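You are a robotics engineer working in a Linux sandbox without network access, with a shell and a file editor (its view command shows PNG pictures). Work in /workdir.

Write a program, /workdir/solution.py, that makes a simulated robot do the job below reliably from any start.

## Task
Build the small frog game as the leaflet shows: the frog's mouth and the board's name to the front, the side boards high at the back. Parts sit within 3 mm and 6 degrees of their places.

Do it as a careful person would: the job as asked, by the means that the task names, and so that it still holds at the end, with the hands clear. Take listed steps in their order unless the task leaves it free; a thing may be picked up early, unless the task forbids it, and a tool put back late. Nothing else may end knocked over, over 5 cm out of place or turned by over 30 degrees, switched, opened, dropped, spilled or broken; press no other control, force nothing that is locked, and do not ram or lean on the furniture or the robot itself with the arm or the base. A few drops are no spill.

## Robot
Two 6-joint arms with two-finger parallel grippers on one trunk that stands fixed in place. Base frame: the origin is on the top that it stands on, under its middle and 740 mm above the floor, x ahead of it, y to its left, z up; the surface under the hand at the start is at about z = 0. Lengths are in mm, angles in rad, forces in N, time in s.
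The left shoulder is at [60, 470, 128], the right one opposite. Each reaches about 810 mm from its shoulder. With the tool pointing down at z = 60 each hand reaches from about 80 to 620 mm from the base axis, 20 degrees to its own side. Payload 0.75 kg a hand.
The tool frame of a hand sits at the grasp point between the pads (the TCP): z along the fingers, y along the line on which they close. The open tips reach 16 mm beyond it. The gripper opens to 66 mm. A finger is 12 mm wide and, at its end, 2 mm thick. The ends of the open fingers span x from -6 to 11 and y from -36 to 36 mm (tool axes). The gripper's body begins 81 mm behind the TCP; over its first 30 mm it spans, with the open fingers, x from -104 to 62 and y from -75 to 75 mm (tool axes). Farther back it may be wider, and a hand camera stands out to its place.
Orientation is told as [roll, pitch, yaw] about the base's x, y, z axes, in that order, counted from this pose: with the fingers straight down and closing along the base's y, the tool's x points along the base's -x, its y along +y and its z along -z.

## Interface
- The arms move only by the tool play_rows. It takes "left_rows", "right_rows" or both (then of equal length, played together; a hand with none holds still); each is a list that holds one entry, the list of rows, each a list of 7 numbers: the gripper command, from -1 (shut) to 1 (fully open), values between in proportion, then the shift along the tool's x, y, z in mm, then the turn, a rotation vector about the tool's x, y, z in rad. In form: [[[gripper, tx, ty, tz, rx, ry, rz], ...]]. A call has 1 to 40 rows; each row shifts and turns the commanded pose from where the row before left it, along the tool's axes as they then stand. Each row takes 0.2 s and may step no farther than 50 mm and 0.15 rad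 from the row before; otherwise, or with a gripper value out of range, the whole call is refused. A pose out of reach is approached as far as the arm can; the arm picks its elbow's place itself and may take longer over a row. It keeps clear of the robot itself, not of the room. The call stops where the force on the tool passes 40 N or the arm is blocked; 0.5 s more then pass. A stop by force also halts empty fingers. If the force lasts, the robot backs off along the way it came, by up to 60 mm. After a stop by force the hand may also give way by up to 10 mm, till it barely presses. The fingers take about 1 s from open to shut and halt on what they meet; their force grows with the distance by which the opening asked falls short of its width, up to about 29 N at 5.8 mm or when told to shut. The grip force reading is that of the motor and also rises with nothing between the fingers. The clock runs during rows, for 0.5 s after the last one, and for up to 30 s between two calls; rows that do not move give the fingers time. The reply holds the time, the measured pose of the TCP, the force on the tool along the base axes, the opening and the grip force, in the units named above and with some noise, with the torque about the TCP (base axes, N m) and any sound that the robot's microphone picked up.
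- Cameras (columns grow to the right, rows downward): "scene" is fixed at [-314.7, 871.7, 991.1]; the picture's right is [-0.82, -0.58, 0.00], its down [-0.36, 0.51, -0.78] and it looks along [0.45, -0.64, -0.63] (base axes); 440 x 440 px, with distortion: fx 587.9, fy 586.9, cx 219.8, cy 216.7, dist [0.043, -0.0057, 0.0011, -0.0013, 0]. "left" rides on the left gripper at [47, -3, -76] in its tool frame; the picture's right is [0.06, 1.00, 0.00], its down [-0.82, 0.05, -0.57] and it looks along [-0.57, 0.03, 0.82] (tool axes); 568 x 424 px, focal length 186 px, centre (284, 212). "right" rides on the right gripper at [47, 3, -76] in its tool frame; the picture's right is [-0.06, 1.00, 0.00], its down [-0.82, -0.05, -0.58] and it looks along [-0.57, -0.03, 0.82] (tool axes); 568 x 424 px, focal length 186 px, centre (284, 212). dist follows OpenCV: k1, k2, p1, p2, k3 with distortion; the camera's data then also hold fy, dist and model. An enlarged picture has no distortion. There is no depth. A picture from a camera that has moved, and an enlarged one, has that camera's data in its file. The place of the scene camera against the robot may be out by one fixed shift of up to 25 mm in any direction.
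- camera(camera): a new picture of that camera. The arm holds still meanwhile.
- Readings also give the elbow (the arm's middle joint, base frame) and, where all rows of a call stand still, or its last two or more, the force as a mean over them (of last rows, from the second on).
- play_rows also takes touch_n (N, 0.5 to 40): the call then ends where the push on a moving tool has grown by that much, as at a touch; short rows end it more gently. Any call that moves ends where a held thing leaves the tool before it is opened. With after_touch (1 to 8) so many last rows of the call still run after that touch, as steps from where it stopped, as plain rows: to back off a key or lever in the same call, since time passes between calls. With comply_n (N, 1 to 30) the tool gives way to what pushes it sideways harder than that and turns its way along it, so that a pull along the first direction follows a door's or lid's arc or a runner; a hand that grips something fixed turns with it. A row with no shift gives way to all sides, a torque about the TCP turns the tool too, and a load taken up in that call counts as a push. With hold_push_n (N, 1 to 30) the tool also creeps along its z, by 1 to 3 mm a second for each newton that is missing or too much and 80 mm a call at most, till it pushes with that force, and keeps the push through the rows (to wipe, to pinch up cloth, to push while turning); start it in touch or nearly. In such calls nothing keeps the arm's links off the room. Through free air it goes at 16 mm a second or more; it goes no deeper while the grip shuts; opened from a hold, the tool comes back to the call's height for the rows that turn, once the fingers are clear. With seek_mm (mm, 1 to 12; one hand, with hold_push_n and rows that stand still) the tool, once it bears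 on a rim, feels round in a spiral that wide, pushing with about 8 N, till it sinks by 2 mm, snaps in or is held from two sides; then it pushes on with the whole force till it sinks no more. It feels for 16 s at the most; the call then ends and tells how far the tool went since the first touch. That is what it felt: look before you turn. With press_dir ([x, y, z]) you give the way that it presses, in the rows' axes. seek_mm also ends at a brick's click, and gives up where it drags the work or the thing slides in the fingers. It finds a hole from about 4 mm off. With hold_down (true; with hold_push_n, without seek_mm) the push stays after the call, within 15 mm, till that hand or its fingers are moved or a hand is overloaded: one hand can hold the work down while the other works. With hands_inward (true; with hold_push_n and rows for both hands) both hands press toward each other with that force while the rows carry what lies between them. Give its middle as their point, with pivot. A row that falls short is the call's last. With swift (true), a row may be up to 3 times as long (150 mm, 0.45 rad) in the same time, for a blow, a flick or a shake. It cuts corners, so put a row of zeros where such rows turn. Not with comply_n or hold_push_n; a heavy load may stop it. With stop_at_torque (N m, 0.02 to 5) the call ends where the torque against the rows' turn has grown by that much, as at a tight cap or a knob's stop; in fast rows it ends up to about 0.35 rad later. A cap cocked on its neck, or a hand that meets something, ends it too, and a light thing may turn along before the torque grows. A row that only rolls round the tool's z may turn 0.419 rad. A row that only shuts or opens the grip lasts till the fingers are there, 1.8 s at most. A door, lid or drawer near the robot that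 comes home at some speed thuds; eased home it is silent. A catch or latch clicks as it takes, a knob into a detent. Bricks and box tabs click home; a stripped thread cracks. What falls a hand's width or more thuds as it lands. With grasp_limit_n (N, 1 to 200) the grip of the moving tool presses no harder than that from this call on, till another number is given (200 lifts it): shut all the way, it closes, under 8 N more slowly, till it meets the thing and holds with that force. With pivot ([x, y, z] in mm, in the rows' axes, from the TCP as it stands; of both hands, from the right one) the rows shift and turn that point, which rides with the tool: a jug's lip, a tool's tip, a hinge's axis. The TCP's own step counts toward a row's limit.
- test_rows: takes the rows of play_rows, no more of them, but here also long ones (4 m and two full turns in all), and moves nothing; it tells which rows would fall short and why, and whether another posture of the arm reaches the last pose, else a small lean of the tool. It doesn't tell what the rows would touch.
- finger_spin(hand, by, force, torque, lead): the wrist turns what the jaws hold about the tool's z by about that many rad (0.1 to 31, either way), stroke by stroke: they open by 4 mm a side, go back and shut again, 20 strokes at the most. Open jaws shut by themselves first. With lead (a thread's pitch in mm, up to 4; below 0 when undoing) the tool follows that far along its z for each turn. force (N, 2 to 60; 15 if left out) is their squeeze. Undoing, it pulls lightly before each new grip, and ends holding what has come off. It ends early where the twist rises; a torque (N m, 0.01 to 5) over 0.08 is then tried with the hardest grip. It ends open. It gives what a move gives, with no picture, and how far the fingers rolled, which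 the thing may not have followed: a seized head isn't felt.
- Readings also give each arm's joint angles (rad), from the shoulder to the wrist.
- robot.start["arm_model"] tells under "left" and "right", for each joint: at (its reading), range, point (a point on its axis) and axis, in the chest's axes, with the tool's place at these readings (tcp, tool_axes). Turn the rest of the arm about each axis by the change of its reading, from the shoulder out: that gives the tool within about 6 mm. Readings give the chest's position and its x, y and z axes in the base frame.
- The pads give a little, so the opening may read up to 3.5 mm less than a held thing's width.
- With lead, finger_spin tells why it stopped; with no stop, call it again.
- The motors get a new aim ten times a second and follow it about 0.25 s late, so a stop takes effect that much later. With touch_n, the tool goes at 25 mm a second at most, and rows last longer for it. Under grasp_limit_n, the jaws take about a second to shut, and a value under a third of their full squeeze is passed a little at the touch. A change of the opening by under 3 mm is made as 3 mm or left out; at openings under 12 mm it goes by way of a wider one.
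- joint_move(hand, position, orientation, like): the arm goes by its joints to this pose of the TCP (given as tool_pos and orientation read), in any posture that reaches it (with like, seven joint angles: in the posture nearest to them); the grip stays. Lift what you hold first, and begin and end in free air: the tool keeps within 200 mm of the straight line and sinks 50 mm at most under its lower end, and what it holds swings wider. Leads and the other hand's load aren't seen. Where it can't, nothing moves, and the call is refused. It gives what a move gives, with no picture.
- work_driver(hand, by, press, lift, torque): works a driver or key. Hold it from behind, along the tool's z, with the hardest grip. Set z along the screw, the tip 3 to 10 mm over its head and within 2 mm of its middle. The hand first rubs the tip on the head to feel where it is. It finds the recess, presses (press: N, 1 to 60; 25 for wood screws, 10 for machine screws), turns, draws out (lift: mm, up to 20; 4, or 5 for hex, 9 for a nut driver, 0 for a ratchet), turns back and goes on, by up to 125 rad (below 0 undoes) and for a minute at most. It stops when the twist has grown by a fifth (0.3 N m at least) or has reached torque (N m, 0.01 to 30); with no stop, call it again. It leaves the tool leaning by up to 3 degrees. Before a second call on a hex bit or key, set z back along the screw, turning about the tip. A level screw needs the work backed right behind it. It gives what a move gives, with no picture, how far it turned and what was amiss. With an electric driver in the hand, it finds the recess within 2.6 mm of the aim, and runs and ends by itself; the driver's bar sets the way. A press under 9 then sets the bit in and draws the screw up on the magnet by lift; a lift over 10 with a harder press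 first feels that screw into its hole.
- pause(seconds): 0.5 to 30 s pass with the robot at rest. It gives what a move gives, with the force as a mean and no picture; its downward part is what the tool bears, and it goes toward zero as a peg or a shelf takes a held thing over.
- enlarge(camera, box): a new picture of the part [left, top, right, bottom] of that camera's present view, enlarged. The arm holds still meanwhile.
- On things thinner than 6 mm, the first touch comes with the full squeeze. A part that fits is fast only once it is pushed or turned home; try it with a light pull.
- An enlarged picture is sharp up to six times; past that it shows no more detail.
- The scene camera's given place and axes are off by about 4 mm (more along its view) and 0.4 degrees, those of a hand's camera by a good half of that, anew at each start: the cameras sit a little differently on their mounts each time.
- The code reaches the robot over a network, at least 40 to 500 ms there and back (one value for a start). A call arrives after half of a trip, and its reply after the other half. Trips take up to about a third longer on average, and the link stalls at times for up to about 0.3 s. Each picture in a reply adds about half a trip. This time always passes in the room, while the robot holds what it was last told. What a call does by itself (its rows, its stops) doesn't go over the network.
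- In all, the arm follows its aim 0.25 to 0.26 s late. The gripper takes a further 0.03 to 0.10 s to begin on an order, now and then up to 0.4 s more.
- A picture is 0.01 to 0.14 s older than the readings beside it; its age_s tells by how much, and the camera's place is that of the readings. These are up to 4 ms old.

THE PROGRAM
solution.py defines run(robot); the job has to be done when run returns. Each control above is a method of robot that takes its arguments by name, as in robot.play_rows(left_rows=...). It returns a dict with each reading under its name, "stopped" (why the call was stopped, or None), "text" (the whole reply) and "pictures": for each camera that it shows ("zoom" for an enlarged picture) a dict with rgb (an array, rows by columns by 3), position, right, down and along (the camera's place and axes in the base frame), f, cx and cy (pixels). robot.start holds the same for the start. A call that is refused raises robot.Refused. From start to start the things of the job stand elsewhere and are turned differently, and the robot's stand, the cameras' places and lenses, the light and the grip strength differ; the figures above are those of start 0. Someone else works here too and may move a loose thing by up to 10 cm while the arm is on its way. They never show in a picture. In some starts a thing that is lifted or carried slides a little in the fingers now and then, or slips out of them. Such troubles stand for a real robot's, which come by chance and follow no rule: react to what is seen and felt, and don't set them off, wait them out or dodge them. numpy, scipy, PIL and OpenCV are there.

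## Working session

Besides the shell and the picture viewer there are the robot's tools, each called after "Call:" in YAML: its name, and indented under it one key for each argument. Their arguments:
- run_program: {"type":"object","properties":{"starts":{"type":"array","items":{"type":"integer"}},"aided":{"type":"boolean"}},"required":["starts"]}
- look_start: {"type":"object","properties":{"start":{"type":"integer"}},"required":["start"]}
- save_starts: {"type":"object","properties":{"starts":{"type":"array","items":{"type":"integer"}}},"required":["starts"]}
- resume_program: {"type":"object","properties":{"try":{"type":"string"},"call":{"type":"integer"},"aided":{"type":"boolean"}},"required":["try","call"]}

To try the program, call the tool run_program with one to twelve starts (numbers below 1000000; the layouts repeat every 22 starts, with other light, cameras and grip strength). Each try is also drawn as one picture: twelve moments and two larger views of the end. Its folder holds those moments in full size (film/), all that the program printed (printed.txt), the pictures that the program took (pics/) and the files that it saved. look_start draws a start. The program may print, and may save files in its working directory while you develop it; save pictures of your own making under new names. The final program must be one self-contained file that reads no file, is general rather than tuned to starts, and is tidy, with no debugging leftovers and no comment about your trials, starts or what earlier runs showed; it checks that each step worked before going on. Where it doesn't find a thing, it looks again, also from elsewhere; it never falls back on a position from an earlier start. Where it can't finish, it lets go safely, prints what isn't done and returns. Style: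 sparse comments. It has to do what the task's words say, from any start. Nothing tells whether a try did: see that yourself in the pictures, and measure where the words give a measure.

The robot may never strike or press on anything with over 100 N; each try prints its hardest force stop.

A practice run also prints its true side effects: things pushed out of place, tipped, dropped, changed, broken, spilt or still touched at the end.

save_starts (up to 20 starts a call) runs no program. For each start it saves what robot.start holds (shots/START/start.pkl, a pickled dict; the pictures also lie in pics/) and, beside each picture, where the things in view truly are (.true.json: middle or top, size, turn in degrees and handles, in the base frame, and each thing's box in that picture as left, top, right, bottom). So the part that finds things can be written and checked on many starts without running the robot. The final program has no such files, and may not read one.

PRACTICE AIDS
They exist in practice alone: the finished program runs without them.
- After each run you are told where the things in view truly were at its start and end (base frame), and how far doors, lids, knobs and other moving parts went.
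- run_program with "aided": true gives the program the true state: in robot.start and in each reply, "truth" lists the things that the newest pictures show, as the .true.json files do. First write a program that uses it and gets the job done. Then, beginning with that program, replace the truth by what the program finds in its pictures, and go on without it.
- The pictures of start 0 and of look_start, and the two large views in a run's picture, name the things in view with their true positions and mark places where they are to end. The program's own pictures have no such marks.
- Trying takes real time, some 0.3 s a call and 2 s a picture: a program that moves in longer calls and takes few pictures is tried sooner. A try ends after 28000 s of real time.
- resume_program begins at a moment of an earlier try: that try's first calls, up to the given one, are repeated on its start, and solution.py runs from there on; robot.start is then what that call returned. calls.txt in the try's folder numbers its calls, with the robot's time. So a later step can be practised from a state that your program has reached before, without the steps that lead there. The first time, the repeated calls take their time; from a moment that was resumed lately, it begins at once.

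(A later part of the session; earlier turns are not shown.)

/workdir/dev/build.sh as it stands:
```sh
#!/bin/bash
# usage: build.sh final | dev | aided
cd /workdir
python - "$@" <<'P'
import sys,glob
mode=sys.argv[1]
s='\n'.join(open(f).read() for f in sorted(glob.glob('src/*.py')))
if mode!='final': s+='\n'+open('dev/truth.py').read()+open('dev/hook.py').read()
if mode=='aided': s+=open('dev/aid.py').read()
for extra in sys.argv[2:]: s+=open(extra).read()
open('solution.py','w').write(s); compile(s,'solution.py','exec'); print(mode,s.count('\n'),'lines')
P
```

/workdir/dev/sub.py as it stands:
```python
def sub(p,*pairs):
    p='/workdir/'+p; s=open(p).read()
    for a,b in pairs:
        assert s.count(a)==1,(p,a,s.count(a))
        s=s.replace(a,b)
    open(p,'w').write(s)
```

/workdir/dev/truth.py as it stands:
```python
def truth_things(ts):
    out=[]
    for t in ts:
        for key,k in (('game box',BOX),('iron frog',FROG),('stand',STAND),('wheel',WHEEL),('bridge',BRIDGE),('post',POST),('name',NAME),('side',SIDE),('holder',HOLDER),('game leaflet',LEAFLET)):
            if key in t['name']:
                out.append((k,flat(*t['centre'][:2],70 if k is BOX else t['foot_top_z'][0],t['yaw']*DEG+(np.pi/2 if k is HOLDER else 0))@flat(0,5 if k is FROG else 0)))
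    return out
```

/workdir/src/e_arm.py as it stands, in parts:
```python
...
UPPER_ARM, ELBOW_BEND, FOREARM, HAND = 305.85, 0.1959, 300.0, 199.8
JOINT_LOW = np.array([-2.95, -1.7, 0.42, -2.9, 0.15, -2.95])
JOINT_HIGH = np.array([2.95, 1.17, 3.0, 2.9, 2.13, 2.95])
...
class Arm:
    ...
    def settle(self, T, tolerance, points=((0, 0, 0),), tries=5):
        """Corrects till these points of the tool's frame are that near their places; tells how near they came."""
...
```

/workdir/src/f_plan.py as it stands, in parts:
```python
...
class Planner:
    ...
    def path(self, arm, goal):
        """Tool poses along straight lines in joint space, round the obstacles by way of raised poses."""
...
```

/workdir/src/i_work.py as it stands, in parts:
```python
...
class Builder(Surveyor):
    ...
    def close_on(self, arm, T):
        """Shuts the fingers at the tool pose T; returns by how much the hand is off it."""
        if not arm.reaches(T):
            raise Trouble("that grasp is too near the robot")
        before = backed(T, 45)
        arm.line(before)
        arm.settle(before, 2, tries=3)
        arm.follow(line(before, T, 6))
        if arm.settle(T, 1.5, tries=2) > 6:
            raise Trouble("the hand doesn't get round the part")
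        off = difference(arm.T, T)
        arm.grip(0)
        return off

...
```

```bash
cd /workdir && python - <<'E'
import sys; sys.path.insert(0,'dev')
from sub import sub
sub('src/e_arm.py',('[-2.95, -1.7, 0.42, -2.9, 0.15, -2.95]','[-2.95, -1.7, 0.42, -2.9, 0.3, -2.95]'))
sub('src/i_work.py',('''if arm.settle(T, 1.5, tries=2) > 6:''','''if arm.settle(T, 1.5, tries=4) > 3.5:'''))
E
(python dev/dry.py 0 2 4 6 8 10 12 14 16 18 > /tmp/dry_a.txt & python dev/dry.py 1 3 5 7 9 11 13 15 17 19 > /tmp/dry_b.txt; wait); sort -n /tmp/dry_a.txt /tmp/dry_b.txt
```

```text
0 frR15(6) miR0(2) paR15(3) brR28(6) brR15(5) poR0~(10) poL0(0) poR15~(11) poL0(0) poR15(1) poR0(0) naL15 w37/21(1) siL28[69]>H15[-20](17) w37/21(1) siL0 w37/21(1) 43s
1 frR15(4) miR0(1) paR0(2) brL15(3) brR28*~(29) brR0(0) poR0~(10) poL0(0) poR40(7) poR15(1) poR0(0) naL28 w37/25(8) siL28[69]>H15[-20](17) w41/2(1) siL0 w41/2(1) 38s
2 frR28(7) miR15(3) paR47*~(24) paL15(3) brL0(1) brR0(0) poR0~(10) poL0(0) poR0~(10) poL0(0) poR15(1) poR15(1) naL28 w34/17(11) siL15[69]>H28[-20](17) w41/1(2) siL0 w41/1(1) 52s
3 frR15(4) miR0(1) paR0(4) brR28(6) brR15*~(19) brR0(0) poR0~(10) poL0(0) poR40(7) poR0(0) poR0(0) naL15 w36/22(4) siL28[69]>H15[-20](16) w36/20(1) siL0 w41/5(1) 49s
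4 frR15(3) miR15(5) paR0~(13) paL0(1) brR0~(11) brL0(0) brR28(8) poR0~(10) poL0(0) poR28(6) poR15(1) poR0(0) naL15[-57]>H15[57](19) w35/19(0) siL15 w36/23(5) siL0 w36/32(2) 43s
5 frR0(1) miR0(2) paR40(12) brR15(3) brR0(1) poL15(6) poR28(6) poR0(0) poR15(1) naL28 w34/17(6) siL28[69]>H15[-20](16) w41/1(1) siL0 w41/1(1) 23s
6 frR0(1) miR0(1) paR0(2) brR15(1) brR0(0) poR0~(10) poL0(0) poR15(1) poR15(3) poR0(0) naL0 w41/7(1) siL0 w36/24(3) siL0 w36/24(4) 34s
7 frR0~(12) frL15(2) miR0(1) paR15(3) brR28(5) brR0(0) poR0~(11) poL0(1) poR40(6) poR15(1) poR0(0) naL28 w37/24(7) siL28[69]>H15[-20](17) w41/3(1) siL0 w41/3(1) 37s
8 frR28(4) miR0(2) paR15(4) brR28(7) brR15(5) poL28(8) poR40(7) poR15(1) poR0(0) naL28 w34/18(15) siL15[69]>H28[-20](17) w41/2(2) siL0 w41/2(2) 19s
9 frR15(2) miR0(1) paR0(1) brR15(3) brR0(0) poR0~(11) poL15(1) poR40(7) poR0(0) poR15(1) naL15[-53]>H40[57](20) w37/25(1) siL15[69]>H28[-20](17) w41/2(2) siL0 w41/2(1) 30s
10 frR15(4) miR0(1) paR15(4) brR28(5) brR0(2) poR0~(10) poL0(0) poR40(12) poR15(1) poR0(0) naL15 w34/18(7) siL15[69]>H28[-20](17) w41/2(2) siL0 w41/2(1) 37s
11 frR0~(13) frL15(2) miR0(2) paR15(4) brR28(4) brR0(0) poR0~(11) poL0(0) poR40(7) poR15(1) poR15(2) naL28 w37/27(9) siL15[69]>H28[-20](17) w41/1(2) siL0 w41/1(1) 38s
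12 frR15(2) miR0(1) paR0(3) brR28(4) brR0(1) poR0~(10) poL0(0) poR40(7) poR15(1) poR15(4) naL28 w37/24(6) siL28[69]>H15[-20](16) w41/3(1) siL0 w41/3(1) 39s
13 frR15(3) miR0(1) paR15(3) brL0(4) brR0(3) poR0~(11) poL15(1) poR40(8) poR15(1) poR15(2) naL28 w34/18(12) siL15[69]>H28[-20](17) w41/2(2) siL0 w41/2(1) 33s
14 frR28(6) miR28(7) paR0~(14) paL15(2) brR0~(10) brL0(0) brR15(1) poL28(5) poR0~(10) poL0(0) poR15(1) poR0(0) naL0 w42/39(2) siL15[94]>H15[-20](19) w41/3(2) siL0 w37/24(1) 40s
15 frR0(2) miR0(1) paR0(1) brR15(5) brR15(4) poR0~(11) poL15(1) poR28(6) poR0(0) poR15(28) naL40 w35/18(10) siL15[69]>H28[-20](17) w41/3(2) siL0 w41/3(2) 35s
16 frR15(4) miR0(3) paR15(3) brR28(4) brR0(2) poL15(3) poL40(10) poR15(1) poR28(5) naL0 w36/20(0) siL15 w36/20(2) siL0 w40/37(3) 19s
17 frR15(5) miR28(5) paR0~(13) paL0(1) brR0~(10) brL0(0) brR15(3) poR15~(11) poL0(0) poR28(4) poR28(2) poR0(1) naL15[-57]>H15[57](19) w37/22(0) siL28 w36/20(7) siL0 w34/19(2) 37s
18 frR15(2) miR0(3) paR0(2) brR15(3) brR0(1) poR0~(11) poL0(0) poR28(5) poR15(1) poR15(2) naL28 w36/23(6) siL15[69]>H28[-20](17) w35/19(2) siL0 w41/4(1) 38s
19 frR15(3) miR0(1) paR0(1) brR15(1) brR0(3) poL28(10) poR28(8) poR15(1) poR0(1) naL0 w37/24(0) siL0 w37/24(1) siL15[94]>H28[-41](31) w37/24(9) 16s
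```

```bash
cd /workdir && dev/build.sh dev
```

```text
dev 1928 lines
```

Call:
run_program:
  starts: [0,1,2,3,4,5,8,14,15,16,17,19]
  aided: true

```text
start 0: the program ran to its end; ended at 1197 s after 614 calls; force stops 0; side effects: none; picture: runs/027_start0/film.png
truly, at the start (base frame, mm): frog game box middle [247.0, 73.0, 44.0], turned -83.0 degrees; grooved corner post middle [391.0, -274.0, 35.0], turned 93.0 degrees; grooved corner post middle [294.0, -349.0, 35.0], turned -101.0 degrees; grooved corner post middle [347.0, -326.0, 35.0], turned 46.0 degrees; grooved corner post middle [49.0, -306.0, 35.0], turned -89.0 degrees; green name board middle [311.0, 398.0, 60.0], turned 20.0 degrees; red side board middle [328.0, 353.0, 40.0], turned 20.0 degrees; red side board middle [344.0, 308.0, 40.0], turned 20.0 degrees; green iron frog middle [303.0, -185.0, 30.0], turned -58.0 degrees; black mill stand middle [467.0, -374.0, 22.0], turned 150.0 degrees; brass paddle wheel middle [477.0, -235.0, 15.0], turned -145.0 degrees; black iron bridge middle [170.0, -218.0, 19.0], turned 119.0 degrees; black iron bridge middle [165.0, -360.0, 19.0], turned 20.0 degrees; frog game leaflet middle [591.0, 104.0, 133.0], turned -85.0 degrees; wooden board holder middle [328.0, 353.0, 10.0], turned -70.0 degrees
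truly, at the end (base frame, mm): frog game box middle [247.0, 73.0, 44.0], turned -83.0 degrees; grooved corner post middle [380.0, -55.0, 105.0], turned 4.0 degrees; grooved corner post middle [146.0, -82.0, 105.0], turned -80.0 degrees; grooved corner post middle [347.0, 230.0, 105.0], turned -83.0 degrees; grooved corner post middle [113.0, 202.0, 105.0], turned -173.0 degrees; green name board middle [363.0, 89.0, 124.0], turned -83.0 degrees; red side board middle [387.0, -104.0, 34.0], turned -151.0 degrees; red side board middle [344.0, 306.0, 40.0], turned 20.0 degrees; green iron frog middle [254.0, 75.0, 100.0], turned -83.0 degrees; black mill stand middle [183.0, 66.0, 92.0], turned 97.0 degrees; brass paddle wheel middle [183.0, 67.0, 103.0], turned -83.0 degrees; black iron bridge middle [176.0, 158.0, 89.0], turned 97.0 degrees; black iron bridge middle [197.0, -24.0, 89.0], turned -84.0 degrees; wooden board holder middle [328.0, 351.0, 10.0], turned -70.0 degrees
the frog won't go in
stopped in row 5 (right hand): the held thing left the tool; the commanded pose is now the measured one
the mill stand has slipped out of the hand
the side board won't go in
the side board won't go in
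the side board won't go in
the side board won't go in
the side board won't go in
the box isn't where it was
the box isn't where it was
the box isn't where it was
the box isn't where it was
not in place: 2 x side board
calls 614 pics 190 real 1690 cpu 196

start 1: the program ran to its end; ended at 999 s after 485 calls; force stops 0; side effects: none; picture: runs/027_start1/film.png
truly, at the start (base frame, mm): frog game box middle [325.0, 11.0, 44.0], turned -88.0 degrees; grooved corner post middle [387.0, -355.0, 35.0], turned 136.0 degrees; grooved corner post middle [347.0, -492.0, 35.0], turned -84.0 degrees; grooved corner post middle [529.0, -267.0, 35.0], turned 89.0 degrees; grooved corner post middle [299.0, -321.0, 35.0], turned 130.0 degrees; green name board middle [280.0, 364.0, 60.0], turned 1.0 degrees; red side board middle [281.0, 316.0, 40.0], turned 1.0 degrees; red side board middle [282.0, 268.0, 40.0], turned 1.0 degrees; green iron frog middle [184.0, -271.0, 30.0], turned -66.0 degrees; black mill stand middle [375.0, -244.0, 22.0], turned -91.0 degrees; brass paddle wheel middle [439.0, -422.0, 15.0], turned -26.0 degrees; black iron bridge middle [187.0, -422.0, 19.0], turned 138.0 degrees; black iron bridge middle [140.0, -111.0, 19.0], turned 107.0 degrees; frog game leaflet middle [611.0, 69.0, 133.0], turned -85.0 degrees; wooden board holder middle [281.0, 316.0, 10.0], turned -89.0 degrees
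truly, at the end (base frame, mm): frog game box middle [325.0, 10.0, 44.0], turned -89.0 degrees; grooved corner post middle [209.0, -136.0, 105.0], turned 91.0 degrees; grooved corner post middle [445.0, -130.0, 105.0], turned 1.0 degrees; grooved corner post middle [204.0, 151.0, 105.0], turned 89.0 degrees; grooved corner post middle [440.0, 155.0, 105.0], turned -179.0 degrees; green name board middle [442.0, 13.0, 124.0], turned -89.0 degrees; red side board middle [326.0, -133.0, 104.0], turned 1.0 degrees; red side board middle [323.0, 152.0, 104.0], turned 1.0 degrees; green iron frog middle [333.0, 10.0, 100.0], turned -88.0 degrees; black mill stand middle [259.0, 8.0, 92.0], turned -89.0 degrees; brass paddle wheel middle [259.0, 8.0, 103.0], turned 91.0 degrees; black iron bridge middle [266.0, -83.0, 89.0], turned 91.0 degrees; black iron bridge middle [263.0, 101.0, 89.0], turned 92.0 degrees; wooden board holder middle [281.0, 317.0, 10.0], turned -88.0 degrees
the frog game is built
calls 485 pics 155 real 1406 cpu 164

start 2: the program ran to its end; ended at 1074 s after 583 calls; force stops 0; side effects: none; picture: runs/027_start2/film.png
truly, at the start (base frame, mm): frog game box middle [347.0, 50.0, 44.0], turned -91.0 degrees; grooved corner post middle [451.0, -190.0, 35.0], turned -124.0 degrees; grooved corner post middle [107.0, -227.0, 35.0], turned 47.0 degrees; grooved corner post middle [295.0, -276.0, 35.0], turned 41.0 degrees; grooved corner post middle [451.0, -267.0, 35.0], turned 22.0 degrees; green name board middle [299.0, 413.0, 60.0], turned -15.0 degrees; red side board middle [287.0, 366.0, 40.0], turned -15.0 degrees; red side board middle [275.0, 320.0, 40.0], turned -15.0 degrees; green iron frog middle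 [292.0, -178.0, 30.0], turned -77.0 degrees; black mill stand middle [334.0, -423.0, 22.0], turned 5.0 degrees; brass paddle wheel middle [172.0, -361.0, 15.0], turned 105.0 degrees; black iron bridge middle [386.0, -309.0, 19.0], turned -142.0 degrees; black iron bridge middle [142.0, -66.0, 19.0], turned 114.0 degrees; wooden board holder middle [287.0, 366.0, 10.0], turned -105.0 degrees; frog game leaflet middle [652.0, 120.0, 133.0], turned -87.0 degrees
truly, at the end (base frame, mm): frog game box middle [347.0, 51.0, 44.0], turned -91.0 degrees; grooved corner post middle [228.0, -91.0, 105.0], turned 91.0 degrees; grooved corner post middle [464.0, -93.0, 105.0], turned 90.0 degrees; grooved corner post middle [230.0, 195.0, 105.0], turned 179.0 degrees; grooved corner post middle [466.0, 192.0, 105.0], turned 0.0 degrees; green name board middle [465.0, 50.0, 124.0], turned -90.0 degrees; red side board middle [347.0, -92.0, 104.0], turned -1.0 degrees; red side board middle [347.0, 194.0, 104.0], turned -1.0 degrees; green iron frog middle [356.0, 51.0, 100.0], turned -90.0 degrees; black mill stand middle [282.0, 51.0, 92.0], turned -91.0 degrees; brass paddle wheel middle [282.0, 49.0, 103.0], turned -91.0 degrees; black iron bridge middle [287.0, -40.0, 89.0], turned -91.0 degrees; black iron bridge middle [288.0, 144.0, 89.0], turned 89.0 degrees; wooden board holder middle [287.0, 366.0, 10.0], turned -105.0 degrees
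the mill stand isn't where it was
stopped in row 11 (right hand): the held thing left the tool; the commanded pose is now the measured one
the post has slipped out of the hand
the frog game is built
calls 583 pics 182 real 1560 cpu 182

start 3: the program ran to its end; ended at 1162 s after 610 calls; force stops 0; side effects: none; picture: runs/027_start3/film.png
truly, at the start (base frame, mm): frog game box middle [273.0, 43.0, 44.0], turned -85.0 degrees; grooved corner post middle [197.0, -290.0, 35.0], turned -144.0 degrees; grooved corner post middle [263.0, -316.0, 35.0], turned -144.0 degrees; grooved corner post middle [320.0, -393.0, 35.0], turned 98.0 degrees; grooved corner post middle [374.0, -258.0, 35.0], turned -175.0 degrees; green name board middle [235.0, 356.0, 60.0], turned 0.0 degrees; red side board middle [234.0, 308.0, 40.0], turned 0.0 degrees; red side board middle [234.0, 260.0, 40.0], turned 0.0 degrees; green iron frog middle [59.0, -122.0, 30.0], turned -65.0 degrees; black mill stand middle [1.0, -284.0, 22.0], turned -51.0 degrees; brass paddle wheel middle [248.0, -453.0, 15.0], turned -160.0 degrees; black iron bridge middle [174.0, -384.0, 19.0], turned -12.0 degrees; black iron bridge middle [212.0, -225.0, 19.0], turned 178.0 degrees; frog game leaflet middle [556.0, 7.0, 133.0], turned -92.0 degrees; wooden board holder middle [234.0, 308.0, 10.0], turned -90.0 degrees
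truly, at the end (base frame, mm): frog game box middle [273.0, 43.0, 44.0], turned -85.0 degrees; grooved corner post middle [403.0, -89.0, 105.0], turned -85.0 degrees; grooved corner post middle [167.0, -110.0, 105.0], turned -177.0 degrees; grooved corner post middle [378.0, 196.0, 105.0], turned -86.0 degrees; grooved corner post middle [143.0, 175.0, 105.0], turned -175.0 degrees; green name board middle [390.0, 53.0, 124.0], turned -85.0 degrees; red side board middle [285.0, -99.0, 104.0], turned 5.0 degrees; red side board middle [259.0, 186.0, 104.0], turned 5.0 degrees; green iron frog middle [281.0, 44.0, 100.0], turned -85.0 degrees; black mill stand middle [208.0, 38.0, 92.0], turned 95.0 degrees; brass paddle wheel middle [207.0, 40.0, 103.0], turned 95.0 degrees; black iron bridge middle [221.0, -53.0, 89.0], turned -86.0 degrees; black iron bridge middle [206.0, 130.0, 89.0], turned -85.0 degrees; wooden board holder middle [234.0, 308.0, 10.0], turned -91.0 degrees
the name board won't go in
the frog game is built
calls 610 pics 201 real 1675 cpu 235

start 4: the program ran to its end; ended at 1596 s after 728 calls; force stops 0; side effects: none; picture: runs/027_start4/film.png
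truly, at the start (base frame, mm): frog game box middle [278.0, 29.0, 44.0], turned -176.0 degrees; grooved corner post middle [278.0, -348.0, 35.0], turned -50.0 degrees; grooved corner post middle [366.0, -203.0, 35.0], turned 77.0 degrees; grooved corner post middle [404.0, -451.0, 35.0], turned 139.0 degrees; grooved corner post middle [428.0, -170.0, 35.0], turned 176.0 degrees; green name board middle [392.0, 355.0, 60.0], turned -3.0 degrees; red side board middle [389.0, 307.0, 40.0], turned -3.0 degrees; red side board middle [386.0, 259.0, 40.0], turned -3.0 degrees; green iron frog middle [241.0, -248.0, 30.0], turned -115.0 degrees; black mill stand middle [378.0, -301.0, 22.0], turned -147.0 degrees; brass paddle wheel middle [531.0, -455.0, 15.0], turned -108.0 degrees; black iron bridge middle [275.0, -163.0, 19.0], turned -26.0 degrees; black iron bridge middle [215.0, -444.0, 19.0], turned -21.0 degrees; frog game leaflet middle [624.0, -29.0, 133.0], turned -79.0 degrees; wooden board holder middle [389.0, 307.0, 10.0], turned -93.0 degrees
truly, at the end (base frame, mm): frog game box middle [277.0, 29.0, 44.0], turned -176.0 degrees; grooved corner post middle [127.0, 137.0, 105.0], turned 94.0 degrees; grooved corner post middle [411.0, 157.0, 105.0], turned -176.0 degrees; grooved corner post middle [428.0, -78.0, 105.0], turned -86.0 degrees; grooved corner post middle [490.0, -178.0, 13.0], turned 177.0 degrees; green name board middle [392.0, 355.0, 60.0], turned -3.0 degrees; red side board middle [389.0, 307.0, 40.0], turned -3.0 degrees; red side board middle [386.0, 259.0, 40.0], turned -3.0 degrees; green iron frog middle [278.0, 21.0, 100.0], turned -176.0 degrees; black mill stand middle [272.0, 94.0, 92.0], turned 4.0 degrees; brass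 paddle wheel middle [270.0, 95.0, 103.0], turned 4.0 degrees; black iron bridge middle [364.0, 96.0, 89.0], turned 4.0 degrees; black iron bridge middle [180.0, 83.0, 89.0], turned -176.0 degrees; wooden board holder middle [389.0, 307.0, 10.0], turned -93.0 degrees
stopped in row 7 (right hand): the held thing left the tool; the commanded pose is now the measured one
the post has slipped out of the hand
not found: post
not found: post
not found: post
not found: post
not in place: 1 x post, 1 x name board, 2 x side board
calls 728 pics 261 real 1862 cpu 287

start 5: the program ran to its end; ended at 619 s after 267 calls; force stops 0; side effects: none; picture: runs/027_start5/film.png
truly, at the start (base frame, mm): frog game box middle [301.0, -15.0, 44.0], turned -91.0 degrees; grooved corner post middle [315.0, -252.0, 35.0], turned -70.0 degrees; grooved corner post middle [32.0, -98.0, 35.0], turned -166.0 degrees; grooved corner post middle [414.0, -242.0, 35.0], turned -93.0 degrees; grooved corner post middle [486.0, -233.0, 35.0], turned 150.0 degrees; green name board middle [182.0, 316.0, 60.0], turned 10.0 degrees; red side board middle [191.0, 269.0, 40.0], turned 10.0 degrees; red side board middle [200.0, 222.0, 40.0], turned 10.0 degrees; green iron frog middle [228.0, -246.0, 30.0], turned -109.0 degrees; black mill stand middle [266.0, -455.0, 22.0], turned -83.0 degrees; brass paddle wheel middle [162.0, -347.0, 15.0], turned -66.0 degrees; black iron bridge middle [100.0, -95.0, 19.0], turned -15.0 degrees; black iron bridge middle [349.0, -378.0, 19.0], turned -114.0 degrees; wooden board holder middle [191.0, 269.0, 10.0], turned -80.0 degrees
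truly, at the end (base frame, mm): frog game box middle [301.0, -15.0, 44.0], turned -91.0 degrees; grooved corner post middle [315.0, -252.0, 35.0], turned -70.0 degrees; grooved corner post middle [32.0, -98.0, 35.0], turned -166.0 degrees; grooved corner post middle [414.0, -242.0, 35.0], turned -93.0 degrees; grooved corner post middle [486.0, -233.0, 35.0], turned 150.0 degrees; green name board middle [182.0, 316.0, 60.0], turned 10.0 degrees; red side board middle [191.0, 269.0, 40.0], turned 10.0 degrees; red side board middle [200.0, 222.0, 40.0], turned 10.0 degrees; green iron frog middle [309.0, -15.0, 100.0], turned -91.0 degrees; black mill stand middle [236.0, -13.0, 92.0], turned -91.0 degrees; brass paddle wheel middle [237.0, -12.0, 103.0], turned 89.0 degrees; black iron bridge middle [100.0, -95.0, 19.0], turned -15.0 degrees; black iron bridge middle [242.0, 79.0, 89.0], turned 89.0 degrees; wooden board holder middle [191.0, 269.0, 10.0], turned -80.0 degrees
the frog isn't where it was
no way to bring the bridge to its seat
no way to bring the bridge to its seat
no way to bring the bridge to its seat
no way to bring the bridge to its seat
no way to bring the bridge to its seat
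no way to bring the bridge to its seat
no way to bring the bridge to its seat
no way to bring the bridge to its seat
no way to bring the bridge to its seat
no way to bring the bridge to its seat
no way to bring the bridge to its seat
no way to bring the bridge to its seat
no way to bring the bridge to its seat
no way to bring the bridge to its seat
not in place: 1 x bridge, 4 x post, 1 x name board, 2 x side board
calls 267 pics 66 real 1086 cpu 197

start 8: the program ran to its end; ended at 1251 s after 568 calls; force stops 0; side effects: none; picture: runs/027_start8/film.png
truly, at the start (base frame, mm): frog game box middle [357.0, 25.0, 44.0], turned -92.0 degrees; grooved corner post middle [283.0, -358.0, 35.0], turned -77.0 degrees; grooved corner post middle [122.0, -166.0, 35.0], turned -45.0 degrees; grooved corner post middle [541.0, -459.0, 35.0], turned -52.0 degrees; grooved corner post middle [464.0, -480.0, 35.0], turned 136.0 degrees; green name board middle [300.0, 350.0, 60.0], turned -20.0 degrees; red side board middle [284.0, 305.0, 40.0], turned -20.0 degrees; red side board middle [267.0, 260.0, 40.0], turned -20.0 degrees; green iron frog middle [323.0, -262.0, 30.0], turned -105.0 degrees; black mill stand middle [409.0, -292.0, 22.0], turned 93.0 degrees; brass paddle wheel middle [175.0, -308.0, 15.0], turned 13.0 degrees; black iron bridge middle [221.0, -412.0, 19.0], turned -54.0 degrees; black iron bridge middle [493.0, -265.0, 19.0], turned -2.0 degrees; wooden board holder middle [284.0, 305.0, 10.0], turned -110.0 degrees; frog game leaflet middle [645.0, 108.0, 133.0], turned -89.0 degrees
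truly, at the end (base frame, mm): frog game box middle [357.0, 24.0, 44.0], turned -92.0 degrees; grooved corner post middle [244.0, 172.0, 105.0], turned 88.0 degrees; grooved corner post middle [480.0, 162.0, 105.0], turned -91.0 degrees; grooved corner post middle [233.0, -114.0, 105.0], turned -97.0 degrees; grooved corner post middle [469.0, -123.0, 105.0], turned 3.0 degrees; green name board middle [474.0, 20.0, 124.0], turned -92.0 degrees; red side board middle [352.0, -120.0, 104.0], turned -2.0 degrees; red side board middle [361.0, 167.0, 104.0], turned -2.0 degrees; green iron frog middle [365.0, 23.0, 100.0], turned -92.0 degrees; black mill stand middle [292.0, 27.0, 92.0], turned -92.0 degrees; brass paddle wheel middle [293.0, 25.0, 103.0], turned -93.0 degrees; black iron bridge middle [293.0, -65.0, 89.0], turned -92.0 degrees; black iron bridge middle [301.0, 119.0, 89.0], turned 87.0 degrees; wooden board holder middle [284.0, 307.0, 10.0], turned -111.0 degrees
the frog won't go in
the left arm fell short
the frog game is built
calls 568 pics 182 real 1825 cpu 211

start 14: the program ran to its end; ended at 1836 s after 809 calls; force stops 0; side effects: none; picture: runs/027_start14/film.png
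truly, at the start (base frame, mm): frog game box middle [318.0, 60.0, 44.0], turned 87.0 degrees; grooved corner post middle [93.0, -250.0, 35.0], turned 23.0 degrees; grooved corner post middle [356.0, -257.0, 35.0], turned 144.0 degrees; grooved corner post middle [356.0, -422.0, 35.0], turned 117.0 degrees; grooved corner post middle [101.0, -167.0, 35.0], turned 63.0 degrees; green name board middle [361.0, 398.0, 60.0], turned 2.0 degrees; red side board middle [362.0, 350.0, 40.0], turned 2.0 degrees; red side board middle [364.0, 302.0, 40.0], turned 2.0 degrees; green iron frog middle [231.0, -196.0, 30.0], turned -92.0 degrees; black mill stand middle [256.0, -410.0, 22.0], turned 78.0 degrees; brass paddle wheel middle [335.0, -349.0, 15.0], turned -62.0 degrees; black iron bridge middle [255.0, -300.0, 19.0], turned -118.0 degrees; black iron bridge middle [449.0, -233.0, 19.0], turned 79.0 degrees; frog game leaflet middle [637.0, 156.0, 133.0], turned -97.0 degrees; wooden board holder middle [362.0, 350.0, 10.0], turned -88.0 degrees
truly, at the end (base frame, mm): frog game box middle [317.0, 59.0, 44.0], turned 87.0 degrees; grooved corner post middle [207.0, 207.0, 105.0], turned 177.0 degrees; grooved corner post middle [428.0, -89.0, 105.0], turned -91.0 degrees; grooved corner post middle [192.0, -78.0, 105.0], turned 177.0 degrees; grooved corner post middle [443.0, 197.0, 105.0], turned 87.0 degrees; green name board middle [200.0, 65.0, 124.0], turned 87.0 degrees; red side board middle [310.0, -83.0, 104.0], turned 177.0 degrees; red side board middle [326.0, 202.0, 104.0], turned 178.0 degrees; green iron frog middle [310.0, 59.0, 100.0], turned 87.0 degrees; black mill stand middle [382.0, 57.0, 92.0], turned -93.0 degrees; brass paddle wheel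 middle [381.0, 59.0, 103.0], turned -92.0 degrees; black iron bridge middle [382.0, 149.0, 89.0], turned -92.0 degrees; black iron bridge middle [372.0, -36.0, 89.0], turned -93.0 degrees; wooden board holder middle [362.0, 350.0, 10.0], turned -88.0 degrees
the frog won't go in
the frog has shifted in the hand
the paddle wheel won't go in
the paddle wheel won't go in
the paddle wheel won't go in
the paddle wheel won't go in
the paddle wheel won't go in
the post has shifted in the hand
the name board won't go in
the frog game is built
calls 809 pics 229 real 2339 cpu 236

start 15: the program ran to its end; ended at 812 s after 436 calls; force stops 0; side effects: none; picture: runs/027_start15/film.png
truly, at the start (base frame, mm): frog game box middle [345.0, -36.0, 44.0], turned -93.0 degrees; grooved corner post middle [223.0, -253.0, 35.0], turned -31.0 degrees; grooved corner post middle [188.0, -452.0, 35.0], turned 123.0 degrees; grooved corner post middle [538.0, -419.0, 35.0], turned -126.0 degrees; grooved corner post middle [443.0, -435.0, 35.0], turned 117.0 degrees; green name board middle [268.0, 275.0, 60.0], turned -9.0 degrees; red side board middle [260.0, 228.0, 40.0], turned -9.0 degrees; red side board middle [253.0, 180.0, 40.0], turned -9.0 degrees; green iron frog middle [284.0, -353.0, 30.0], turned -92.0 degrees; black mill stand middle [321.0, -267.0, 22.0], turned -172.0 degrees; brass paddle wheel middle [430.0, -277.0, 15.0], turned -150.0 degrees; black iron bridge middle [204.0, -378.0, 19.0], turned 177.0 degrees; black iron bridge middle [626.0, -284.0, 19.0], turned -95.0 degrees; wooden board holder middle [260.0, 228.0, 10.0], turned -99.0 degrees; frog game leaflet middle [654.0, 40.0, 133.0], turned -85.0 degrees
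truly, at the end (base frame, mm): frog game box middle [345.0, -35.0, 44.0], turned -93.0 degrees; grooved corner post middle [236.0, 114.0, 105.0], turned -93.0 degrees; grooved corner post middle [220.0, -172.0, 105.0], turned -94.0 degrees; grooved corner post middle [456.0, -184.0, 105.0], turned 91.0 degrees; grooved corner post middle [470.0, 102.0, 105.0], turned 87.0 degrees; green name board middle [462.0, -40.0, 124.0], turned -93.0 degrees; red side board middle [255.0, 213.0, 40.0], turned -10.0 degrees; red side board middle [246.0, 166.0, 40.0], turned -10.0 degrees; green iron frog middle [354.0, -35.0, 100.0], turned -93.0 degrees; black mill stand middle [281.0, -32.0, 92.0], turned -93.0 degrees; brass paddle wheel middle [280.0, -33.0, 103.0], turned -93.0 degrees; black iron bridge middle [281.0, -124.0, 89.0], turned 87.0 degrees; black iron bridge middle [291.0, 60.0, 89.0], turned -93.0 degrees; wooden board holder middle [258.0, 217.0, 10.0], turned -100.0 degrees
the side board has moved
no way to bring the side board to its seat
no way to bring the side board to its seat
no way to bring the side board to its seat
no way to bring the side board to its seat
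no way to bring the side board to its seat
no way to bring the side board to its seat
no way to bring the side board to its seat
no way to bring the side board to its seat
no way to bring the side board to its seat
no way to bring the side board to its seat
no way to bring the side board to its seat
no way to bring the side board to its seat
no way to bring the side board to its seat
not in place: 2 x side board
calls 436 pics 120 real 1235 cpu 165

start 16: the program ran to its end; ended at 1047 s after 536 calls; force stops 0; side effects: none; picture: runs/027_start16/film.png
truly, at the start (base frame, mm): frog game box middle [306.0, 82.0, 44.0], turned -5.0 degrees; grooved corner post middle [123.0, -127.0, 35.0], turned 104.0 degrees; grooved corner post middle [95.0, -205.0, 35.0], turned 171.0 degrees; grooved corner post middle [547.0, -264.0, 35.0], turned -164.0 degrees; grooved corner post middle [559.0, -203.0, 35.0], turned 133.0 degrees; green name board middle [350.0, 393.0, 60.0], turned -19.0 degrees; red side board middle [334.0, 347.0, 40.0], turned -19.0 degrees; red side board middle [319.0, 302.0, 40.0], turned -19.0 degrees; green iron frog middle [257.0, -134.0, 30.0], turned -171.0 degrees; black mill stand middle [395.0, -171.0, 22.0], turned -156.0 degrees; brass paddle wheel middle [389.0, -263.0, 15.0], turned 38.0 degrees; black iron bridge middle [115.0, -267.0, 19.0], turned -154.0 degrees; black iron bridge middle [320.0, -347.0, 19.0], turned 83.0 degrees; frog game leaflet middle [605.0, 65.0, 133.0], turned -90.0 degrees; wooden board holder middle [334.0, 347.0, 10.0], turned -109.0 degrees
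truly, at the end (base frame, mm): frog game box middle [306.0, 82.0, 44.0], turned -5.0 degrees; grooved corner post middle [458.0, 188.0, 105.0], turned 85.0 degrees; grooved corner post middle [173.0, 213.0, 105.0], turned -95.0 degrees; grooved corner post middle [438.0, -48.0, 105.0], turned 173.0 degrees; grooved corner post middle [153.0, -23.0, 105.0], turned -94.0 degrees; green name board middle [315.0, 200.0, 124.0], turned -5.0 degrees; red side board middle [448.0, 71.0, 104.0], turned 85.0 degrees; red side board middle [163.0, 96.0, 104.0], turned 85.0 degrees; green iron frog middle [307.0, 90.0, 100.0], turned -5.0 degrees; black mill stand middle [300.0, 17.0, 92.0], turned 175.0 degrees; brass paddle wheel middle [298.0, 17.0, 103.0], turned 175.0 degrees; black iron bridge middle [210.0, 30.0, 89.0], turned -5.0 degrees; black iron bridge middle [393.0, 15.0, 89.0], turned 175.0 degrees
the frog game is built
calls 536 pics 175 real 1513 cpu 171

start 17: the program ran to its end; ended at 1940 s after 832 calls; force stops 0; side effects: none; picture: runs/027_start17/film.png
truly, at the start (base frame, mm): frog game box middle [327.0, 29.0, 44.0], turned -172.0 degrees; grooved corner post middle [293.0, -449.0, 35.0], turned -138.0 degrees; grooved corner post middle [365.0, -211.0, 35.0], turned 17.0 degrees; grooved corner post middle [247.0, -163.0, 35.0], turned 159.0 degrees; grooved corner post middle [226.0, -309.0, 35.0], turned 135.0 degrees; green name board middle [345.0, 360.0, 60.0], turned -1.0 degrees; red side board middle [345.0, 312.0, 40.0], turned -1.0 degrees; red side board middle [344.0, 264.0, 40.0], turned -1.0 degrees; green iron frog middle [220.0, -239.0, 30.0], turned -1.0 degrees; black mill stand middle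 [349.0, -365.0, 22.0], turned 171.0 degrees; brass paddle wheel middle [369.0, -460.0, 15.0], turned -53.0 degrees; black iron bridge middle [502.0, -415.0, 19.0], turned -13.0 degrees; black iron bridge middle [114.0, -207.0, 19.0], turned -60.0 degrees; wooden board holder middle [345.0, 312.0, 10.0], turned -91.0 degrees; frog game leaflet middle [639.0, 51.0, 133.0], turned -89.0 degrees
truly, at the end (base frame, mm): frog game box middle [326.0, 29.0, 44.0], turned -172.0 degrees; grooved corner post middle [483.0, -69.0, 105.0], turned 9.0 degrees; grooved corner post middle [168.0, 127.0, 105.0], turned 8.0 degrees; grooved corner post middle [200.0, -107.0, 105.0], turned -86.0 degrees; grooved corner post middle [452.0, 165.0, 105.0], turned -172.0 degrees; green name board middle [342.0, -88.0, 124.0], turned -172.0 degrees; red side board middle [184.0, 10.0, 104.0], turned -82.0 degrees; red side board middle [467.0, 49.0, 104.0], turned -82.0 degrees; green iron frog middle [327.0, 20.0, 100.0], turned -173.0 degrees; black mill stand middle [318.0, 92.0, 92.0], turned -172.0 degrees; brass paddle wheel middle [320.0, 92.0, 103.0], turned 8.0 degrees; black iron bridge middle [410.0, 101.0, 89.0], turned 8.0 degrees; black iron bridge middle [227.0, 76.0, 89.0], turned 8.0 degrees; wooden board holder middle [344.0, 314.0, 10.0], turned -91.0 degrees
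not found: bridge
not found: bridge
the frog game is built
calls 832 pics 288 real 2546 cpu 547

start 19: the program ran to its end; ended at 1629 s after 799 calls; force stops 0; side effects: none; picture: runs/027_start19/film.png
truly, at the start (base frame, mm): frog game box middle [226.0, 53.0, 44.0], turned 3.0 degrees; grooved corner post middle [3.0, -168.0, 35.0], turned 172.0 degrees; grooved corner post middle [190.0, -196.0, 35.0], turned 112.0 degrees; grooved corner post middle [284.0, -354.0, 35.0], turned 40.0 degrees; grooved corner post middle [381.0, -215.0, 35.0], turned -111.0 degrees; green name board middle [387.0, 370.0, 60.0], turned -27.0 degrees; red side board middle [365.0, 328.0, 40.0], turned -27.0 degrees; red side board middle [343.0, 285.0, 40.0], turned -27.0 degrees; green iron frog middle [109.0, -153.0, 30.0], turned -61.0 degrees; black mill stand middle [261.0, -251.0, 22.0], turned 71.0 degrees; brass paddle wheel middle [485.0, -231.0, 15.0], turned -84.0 degrees; black iron bridge middle [407.0, -280.0, 19.0], turned -5.0 degrees; black iron bridge middle [166.0, -252.0, 19.0], turned 165.0 degrees; frog game leaflet middle [595.0, 49.0, 133.0], turned -94.0 degrees; wooden board holder middle [365.0, 328.0, 10.0], turned -117.0 degrees
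truly, at the end (base frame, mm): frog game box middle [226.0, 53.0, 44.0], turned 3.0 degrees; grooved corner post middle [363.0, 178.0, 105.0], turned -177.0 degrees; grooved corner post middle [89.0, -72.0, 105.0], turned -177.0 degrees; grooved corner post middle [78.0, 164.0, 105.0], turned 0.0 degrees; grooved corner post middle [375.0, -58.0, 105.0], turned 2.0 degrees; green name board middle [221.0, 170.0, 124.0], turned 3.0 degrees; red side board middle [369.0, 60.0, 104.0], turned 93.0 degrees; red side board middle [83.0, 46.0, 104.0], turned 93.0 degrees; green iron frog middle [226.0, 61.0, 100.0], turned 2.0 degrees; black mill stand middle [230.0, -11.0, 92.0], turned 3.0 degrees; brass paddle wheel middle [228.0, -11.0, 103.0], turned -177.0 degrees; black iron bridge middle [322.0, -2.0, 89.0], turned -177.0 degrees; black iron bridge middle [137.0, -11.0, 89.0], turned 3.0 degrees; wooden board holder middle [366.0, 331.0, 10.0], turned -117.0 degrees
stopped in row 15 (right hand): the held thing left the tool; the commanded pose is now the measured one
the frog has slipped out of the hand
not found: frog
not found: frog
the post has shifted in the hand
the post won't go in
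stopped in row 5 (left hand): the held thing left the tool; the commanded pose is now the measured one
the name board has slipped out of the hand
the side board has moved
the side board has moved
the side board has moved
the frog game is built
calls 799 pics 267 real 2049 cpu 266
```

```bash
cd /workdir; grep -n "PLAN\|TROUBLE\|SCAN\|STOP" runs/027_start0/log.txt | sed -E 's/ +/ /g' | cut -c1-150 | tail -24
```

```text
268:[281] PLAN post right from [ 56.9 -307.7 -0.4] to [235.6 4.1 70. ] tilt 15 cost 11.2 stop t 573
284:[302] PLAN post left from [235.7 3.9 70. ] to [113.2 201.6 70. ] tilt 0 cost 0.1 t 612
305:[328] PLAN post right from [ 397. -272.4 0. ] to [384.7 -51. 70. ] tilt 15 cost 0.7 t 660
326:[355] PLAN post right from [ 302. -348.9 -0.2] to [150.5 -82. 70. ] tilt 0 cost 0.0 t 708
345:[379] PLAN name board left from [310.6 402.1 6.3] to [365.8 90.4 70. ] tilt 15 cost 1.4 t 744
373:[418] PLAN side board left from [327.4 355.8 5.9] to [320. -60. 200.] tilt 28 cost 16.5 handover t 809
389:[441] PLAN side board right from [319.1 -58.8 200.2] to [267.6 -66.5 70. ] tilt 14 cost 0.3 t 868
403:[461] TROUBLE the side board won't go in t 900
405:[464] PLAN side board right from [271.8 -62.7 164.5] to [267.4 -66.7 70. ] tilt 15 cost 6.0 t 903
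420:[482] TROUBLE the side board won't go in t 928
422:[485] PLAN side board right from [271.1 -64.2 165.7] to [267.3 -66.7 70. ] tilt 5 cost 6.0 t 930
437:[505] TROUBLE the side board won't go in t 956
439:[508] PLAN side board right from [270.8 -64.7 167.4] to [267.2 -66.7 70. ] tilt 5 cost 7.5 t 959
454:[526] TROUBLE the side board won't go in t 982
456:[529] PLAN side board right from [270. -66.5 166.6] to [267.2 -66.7 70. ] tilt 14 cost 9.8 t 985
473:[549] TROUBLE the side board won't go in t 1019
475:[552] PLAN side board right from [270.6 -65.4 163.5] to [267.3 -66.8 70. ] tilt 23 cost 11.7 t 1022
484:[561] TROUBLE the box isn't where it was t 1037
491:[568] PLAN side board right from [ 264.3 -465. 249.6] to [268.1 -67. 70. ] tilt 1 cost 17.7 t 1053
497:[573] TROUBLE the box isn't where it was t 1076
504:[580] PLAN side board right from [ 265.8 -463.9 253. ] to [267.8 -67.4 70. ] tilt 1 cost 23.7 t 1092
510:[585] TROUBLE the box isn't where it was t 1115
517:[592] PLAN side board right from [ 264.5 -465.5 251.1] to [267.8 -67.1 70. ] tilt 1 cost 29.7 t 1131
523:[597] TROUBLE the box isn't where it was t 1154
```

```bash
cd /workdir && grep -n "PLAN\|TROUBLE\|SCAN\|STOP" runs/027_start15/log.txt | sed -E 's/ +/ /g' | cut -c1-150 | tail -20 | head -8; grep -n "PLAN\|TROUBLE\|SCAN\|STOP\|ADMIT\|LEAF" runs/027_start5/log.txt | sed -E 's/ +/ /g' | cut -c1-150 | head -26
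```

```text
234:[232] PLAN post left from [233.2 -28.1 70. ] to [471.8 99.9 70. ] tilt 15 cost 0.7 t 481
256:[257] PLAN post right from [ 219. -249.3 -0.2] to [233. 114.5 70. ] tilt 28 cost 6.2 t 531
276:[282] PLAN post right from [ 535.4 -420.7 -0.5] to [ 452.1 -185.1 70. ] tilt 0 cost 0.0 t 578
295:[306] PLAN post right from [ 184.6 -449.3 2. ] to [ 217.2 -170.8 70. ] tilt 15 cost 27.5 t 617
315:[330] PLAN name board left from [263.1 275.8 5.5] to [460.5 -41.2 70. ] tilt 40 cost 10.4 t 660
347:[376] PLAN side board left from [259.4 232.3 6. ] to [320. 0. 200.] tilt 15 cost 16.8 handover t 731
352:[379] TROUBLE the side board has moved t 744
355:[383] TROUBLE no way to bring the side board to its seat t 749
25:[23] LEAFLET ['[ 0.1 -10.6 0.7] [-0.1 -0. -1.5]']
26:[23] SCAN [295.3 -14.5 70. ] ['frog', 'mill stand', 'paddle wheel', 'bridge', 'bridge', 'post', 'post', 'post', 'post', 'name board', 'side board',
36:[28] ADMIT post share 0.92 n 222 fill 0.65 [ 311.5 -253.1 -0.8] | vs truth [-3.7 0.2 -0.8] [ 0.1 0.2 -0.1]
41:[30] ADMIT post share 0.88 n 256 fill 0.91 [ 409.5 -241.1 0.8] | vs truth [0.6 4.6 0.8] [-0.2 -0.1 0.5]
42:[30] ADMIT post share 0.91 n 367 fill 0.95 [ 481.7 -231.6 0.2] | vs truth [-0.9 4.4 0.2] [-0.1 0.1 0.7]
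46:[32] ADMIT frog share 0.79 n 393 fill 0.83 [ 227.1 -246.2 1.1] | vs truth [ 0.5 -5.8 1.1] [0.3 0. 0.3]
50:[32] ADMIT bridge share 0.87 n 249 fill 0.79 [ 346.4 -376.6 -1.9] | vs truth [ 0.2 2.9 -1.9] [-0.2 -0.2 0.7]
53:[34] ADMIT mill stand share 0.83 n 524 fill 0.74 [ 262.9 -456.2 -1. ] | vs truth [-0.8 3.3 -1. ] [0.1 0.3 0.1]
56:[36] ADMIT paddle wheel share 0.85 n 199 fill 0.97 [ 159.9 -348.9 -0.9] | vs truth [-0.9 2.7 -0.9] [ 0.1 -0.2 -0.2]
76:[45] ADMIT side board share 0.86 n 236 fill 0.93 [193.1 222. 6.5] | vs truth [-6.8 1.2 0.5] [ 0.4 -0.2 0.6]
85:[47] ADMIT side board share 0.87 n 205 fill 0.75 [184.7 269.3 6.2] | vs truth [-6.2 1.4 0.2] [ 0. -0.2 0.8]
90:[49] ADMIT name board share 0.97 n 298 fill 0.74 [175.4 316.7 7.1] | vs truth [-6.4 1.9 1.1] [ -0.2 1.1 -179.3]
99:[58] ADMIT bridge share 0.71 n 138 fill 0.63 [ 440.2 -118.2 0.6] | vs truth [274.5 22.4 0.6] [ 0.9 0.2 26.3]
103:[61] ADMIT post share 0.84 n 398 fill 0.86 [ 26.9 -98.4 -0. ] | vs truth [-5. 0.8 -0. ] [-0. -0.2 0.2]
104:[61] PLAN frog right from [ 227.1 -246.2 1.1] to [307.3 -14.6 70. ] tilt 0 cost 1.4 t 311
108:[63] TROUBLE the frog isn't where it was t 317
111:[67] SCAN [ 227.1 -246.2 1.1] ['frog']
114:[69] ADMIT frog share 0.84 n 340 fill 0.92 [ 225.7 -307.4 0.5] | vs truth [ 2.1 -3.6 0.5] [ 0.1 -0.4 0.6]
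115:[69] PLAN frog right from [ 225.7 -307.4 0.5] to [307.3 -14.6 70. ] tilt 0 cost 1.1 t 324
136:[98] PLAN mill stand right from [ 262.9 -456.2 -1. ] to [229.3 -13.7 70. ] tilt 0 cost 1.8 t 370
156:[123] PLAN paddle wheel right from [ 159.9 -348.9 -0.9] to [229.2 -13.7 87.3] tilt 40 cost 12.1 t 413
206:[183] PLAN bridge right from [ 346.4 -376.6 -1.9] to [235.9 77.5 70. ] tilt 15 cost 2.8 t 500
225:[210] TROUBLE no way to bring the bridge to its seat t 548
228:[214] TROUBLE no way to bring the bridge to its seat t 553
231:[218] TROUBLE no way to bring the bridge to its seat t 558
234:[222] TROUBLE no way to bring the bridge to its seat t 563
```

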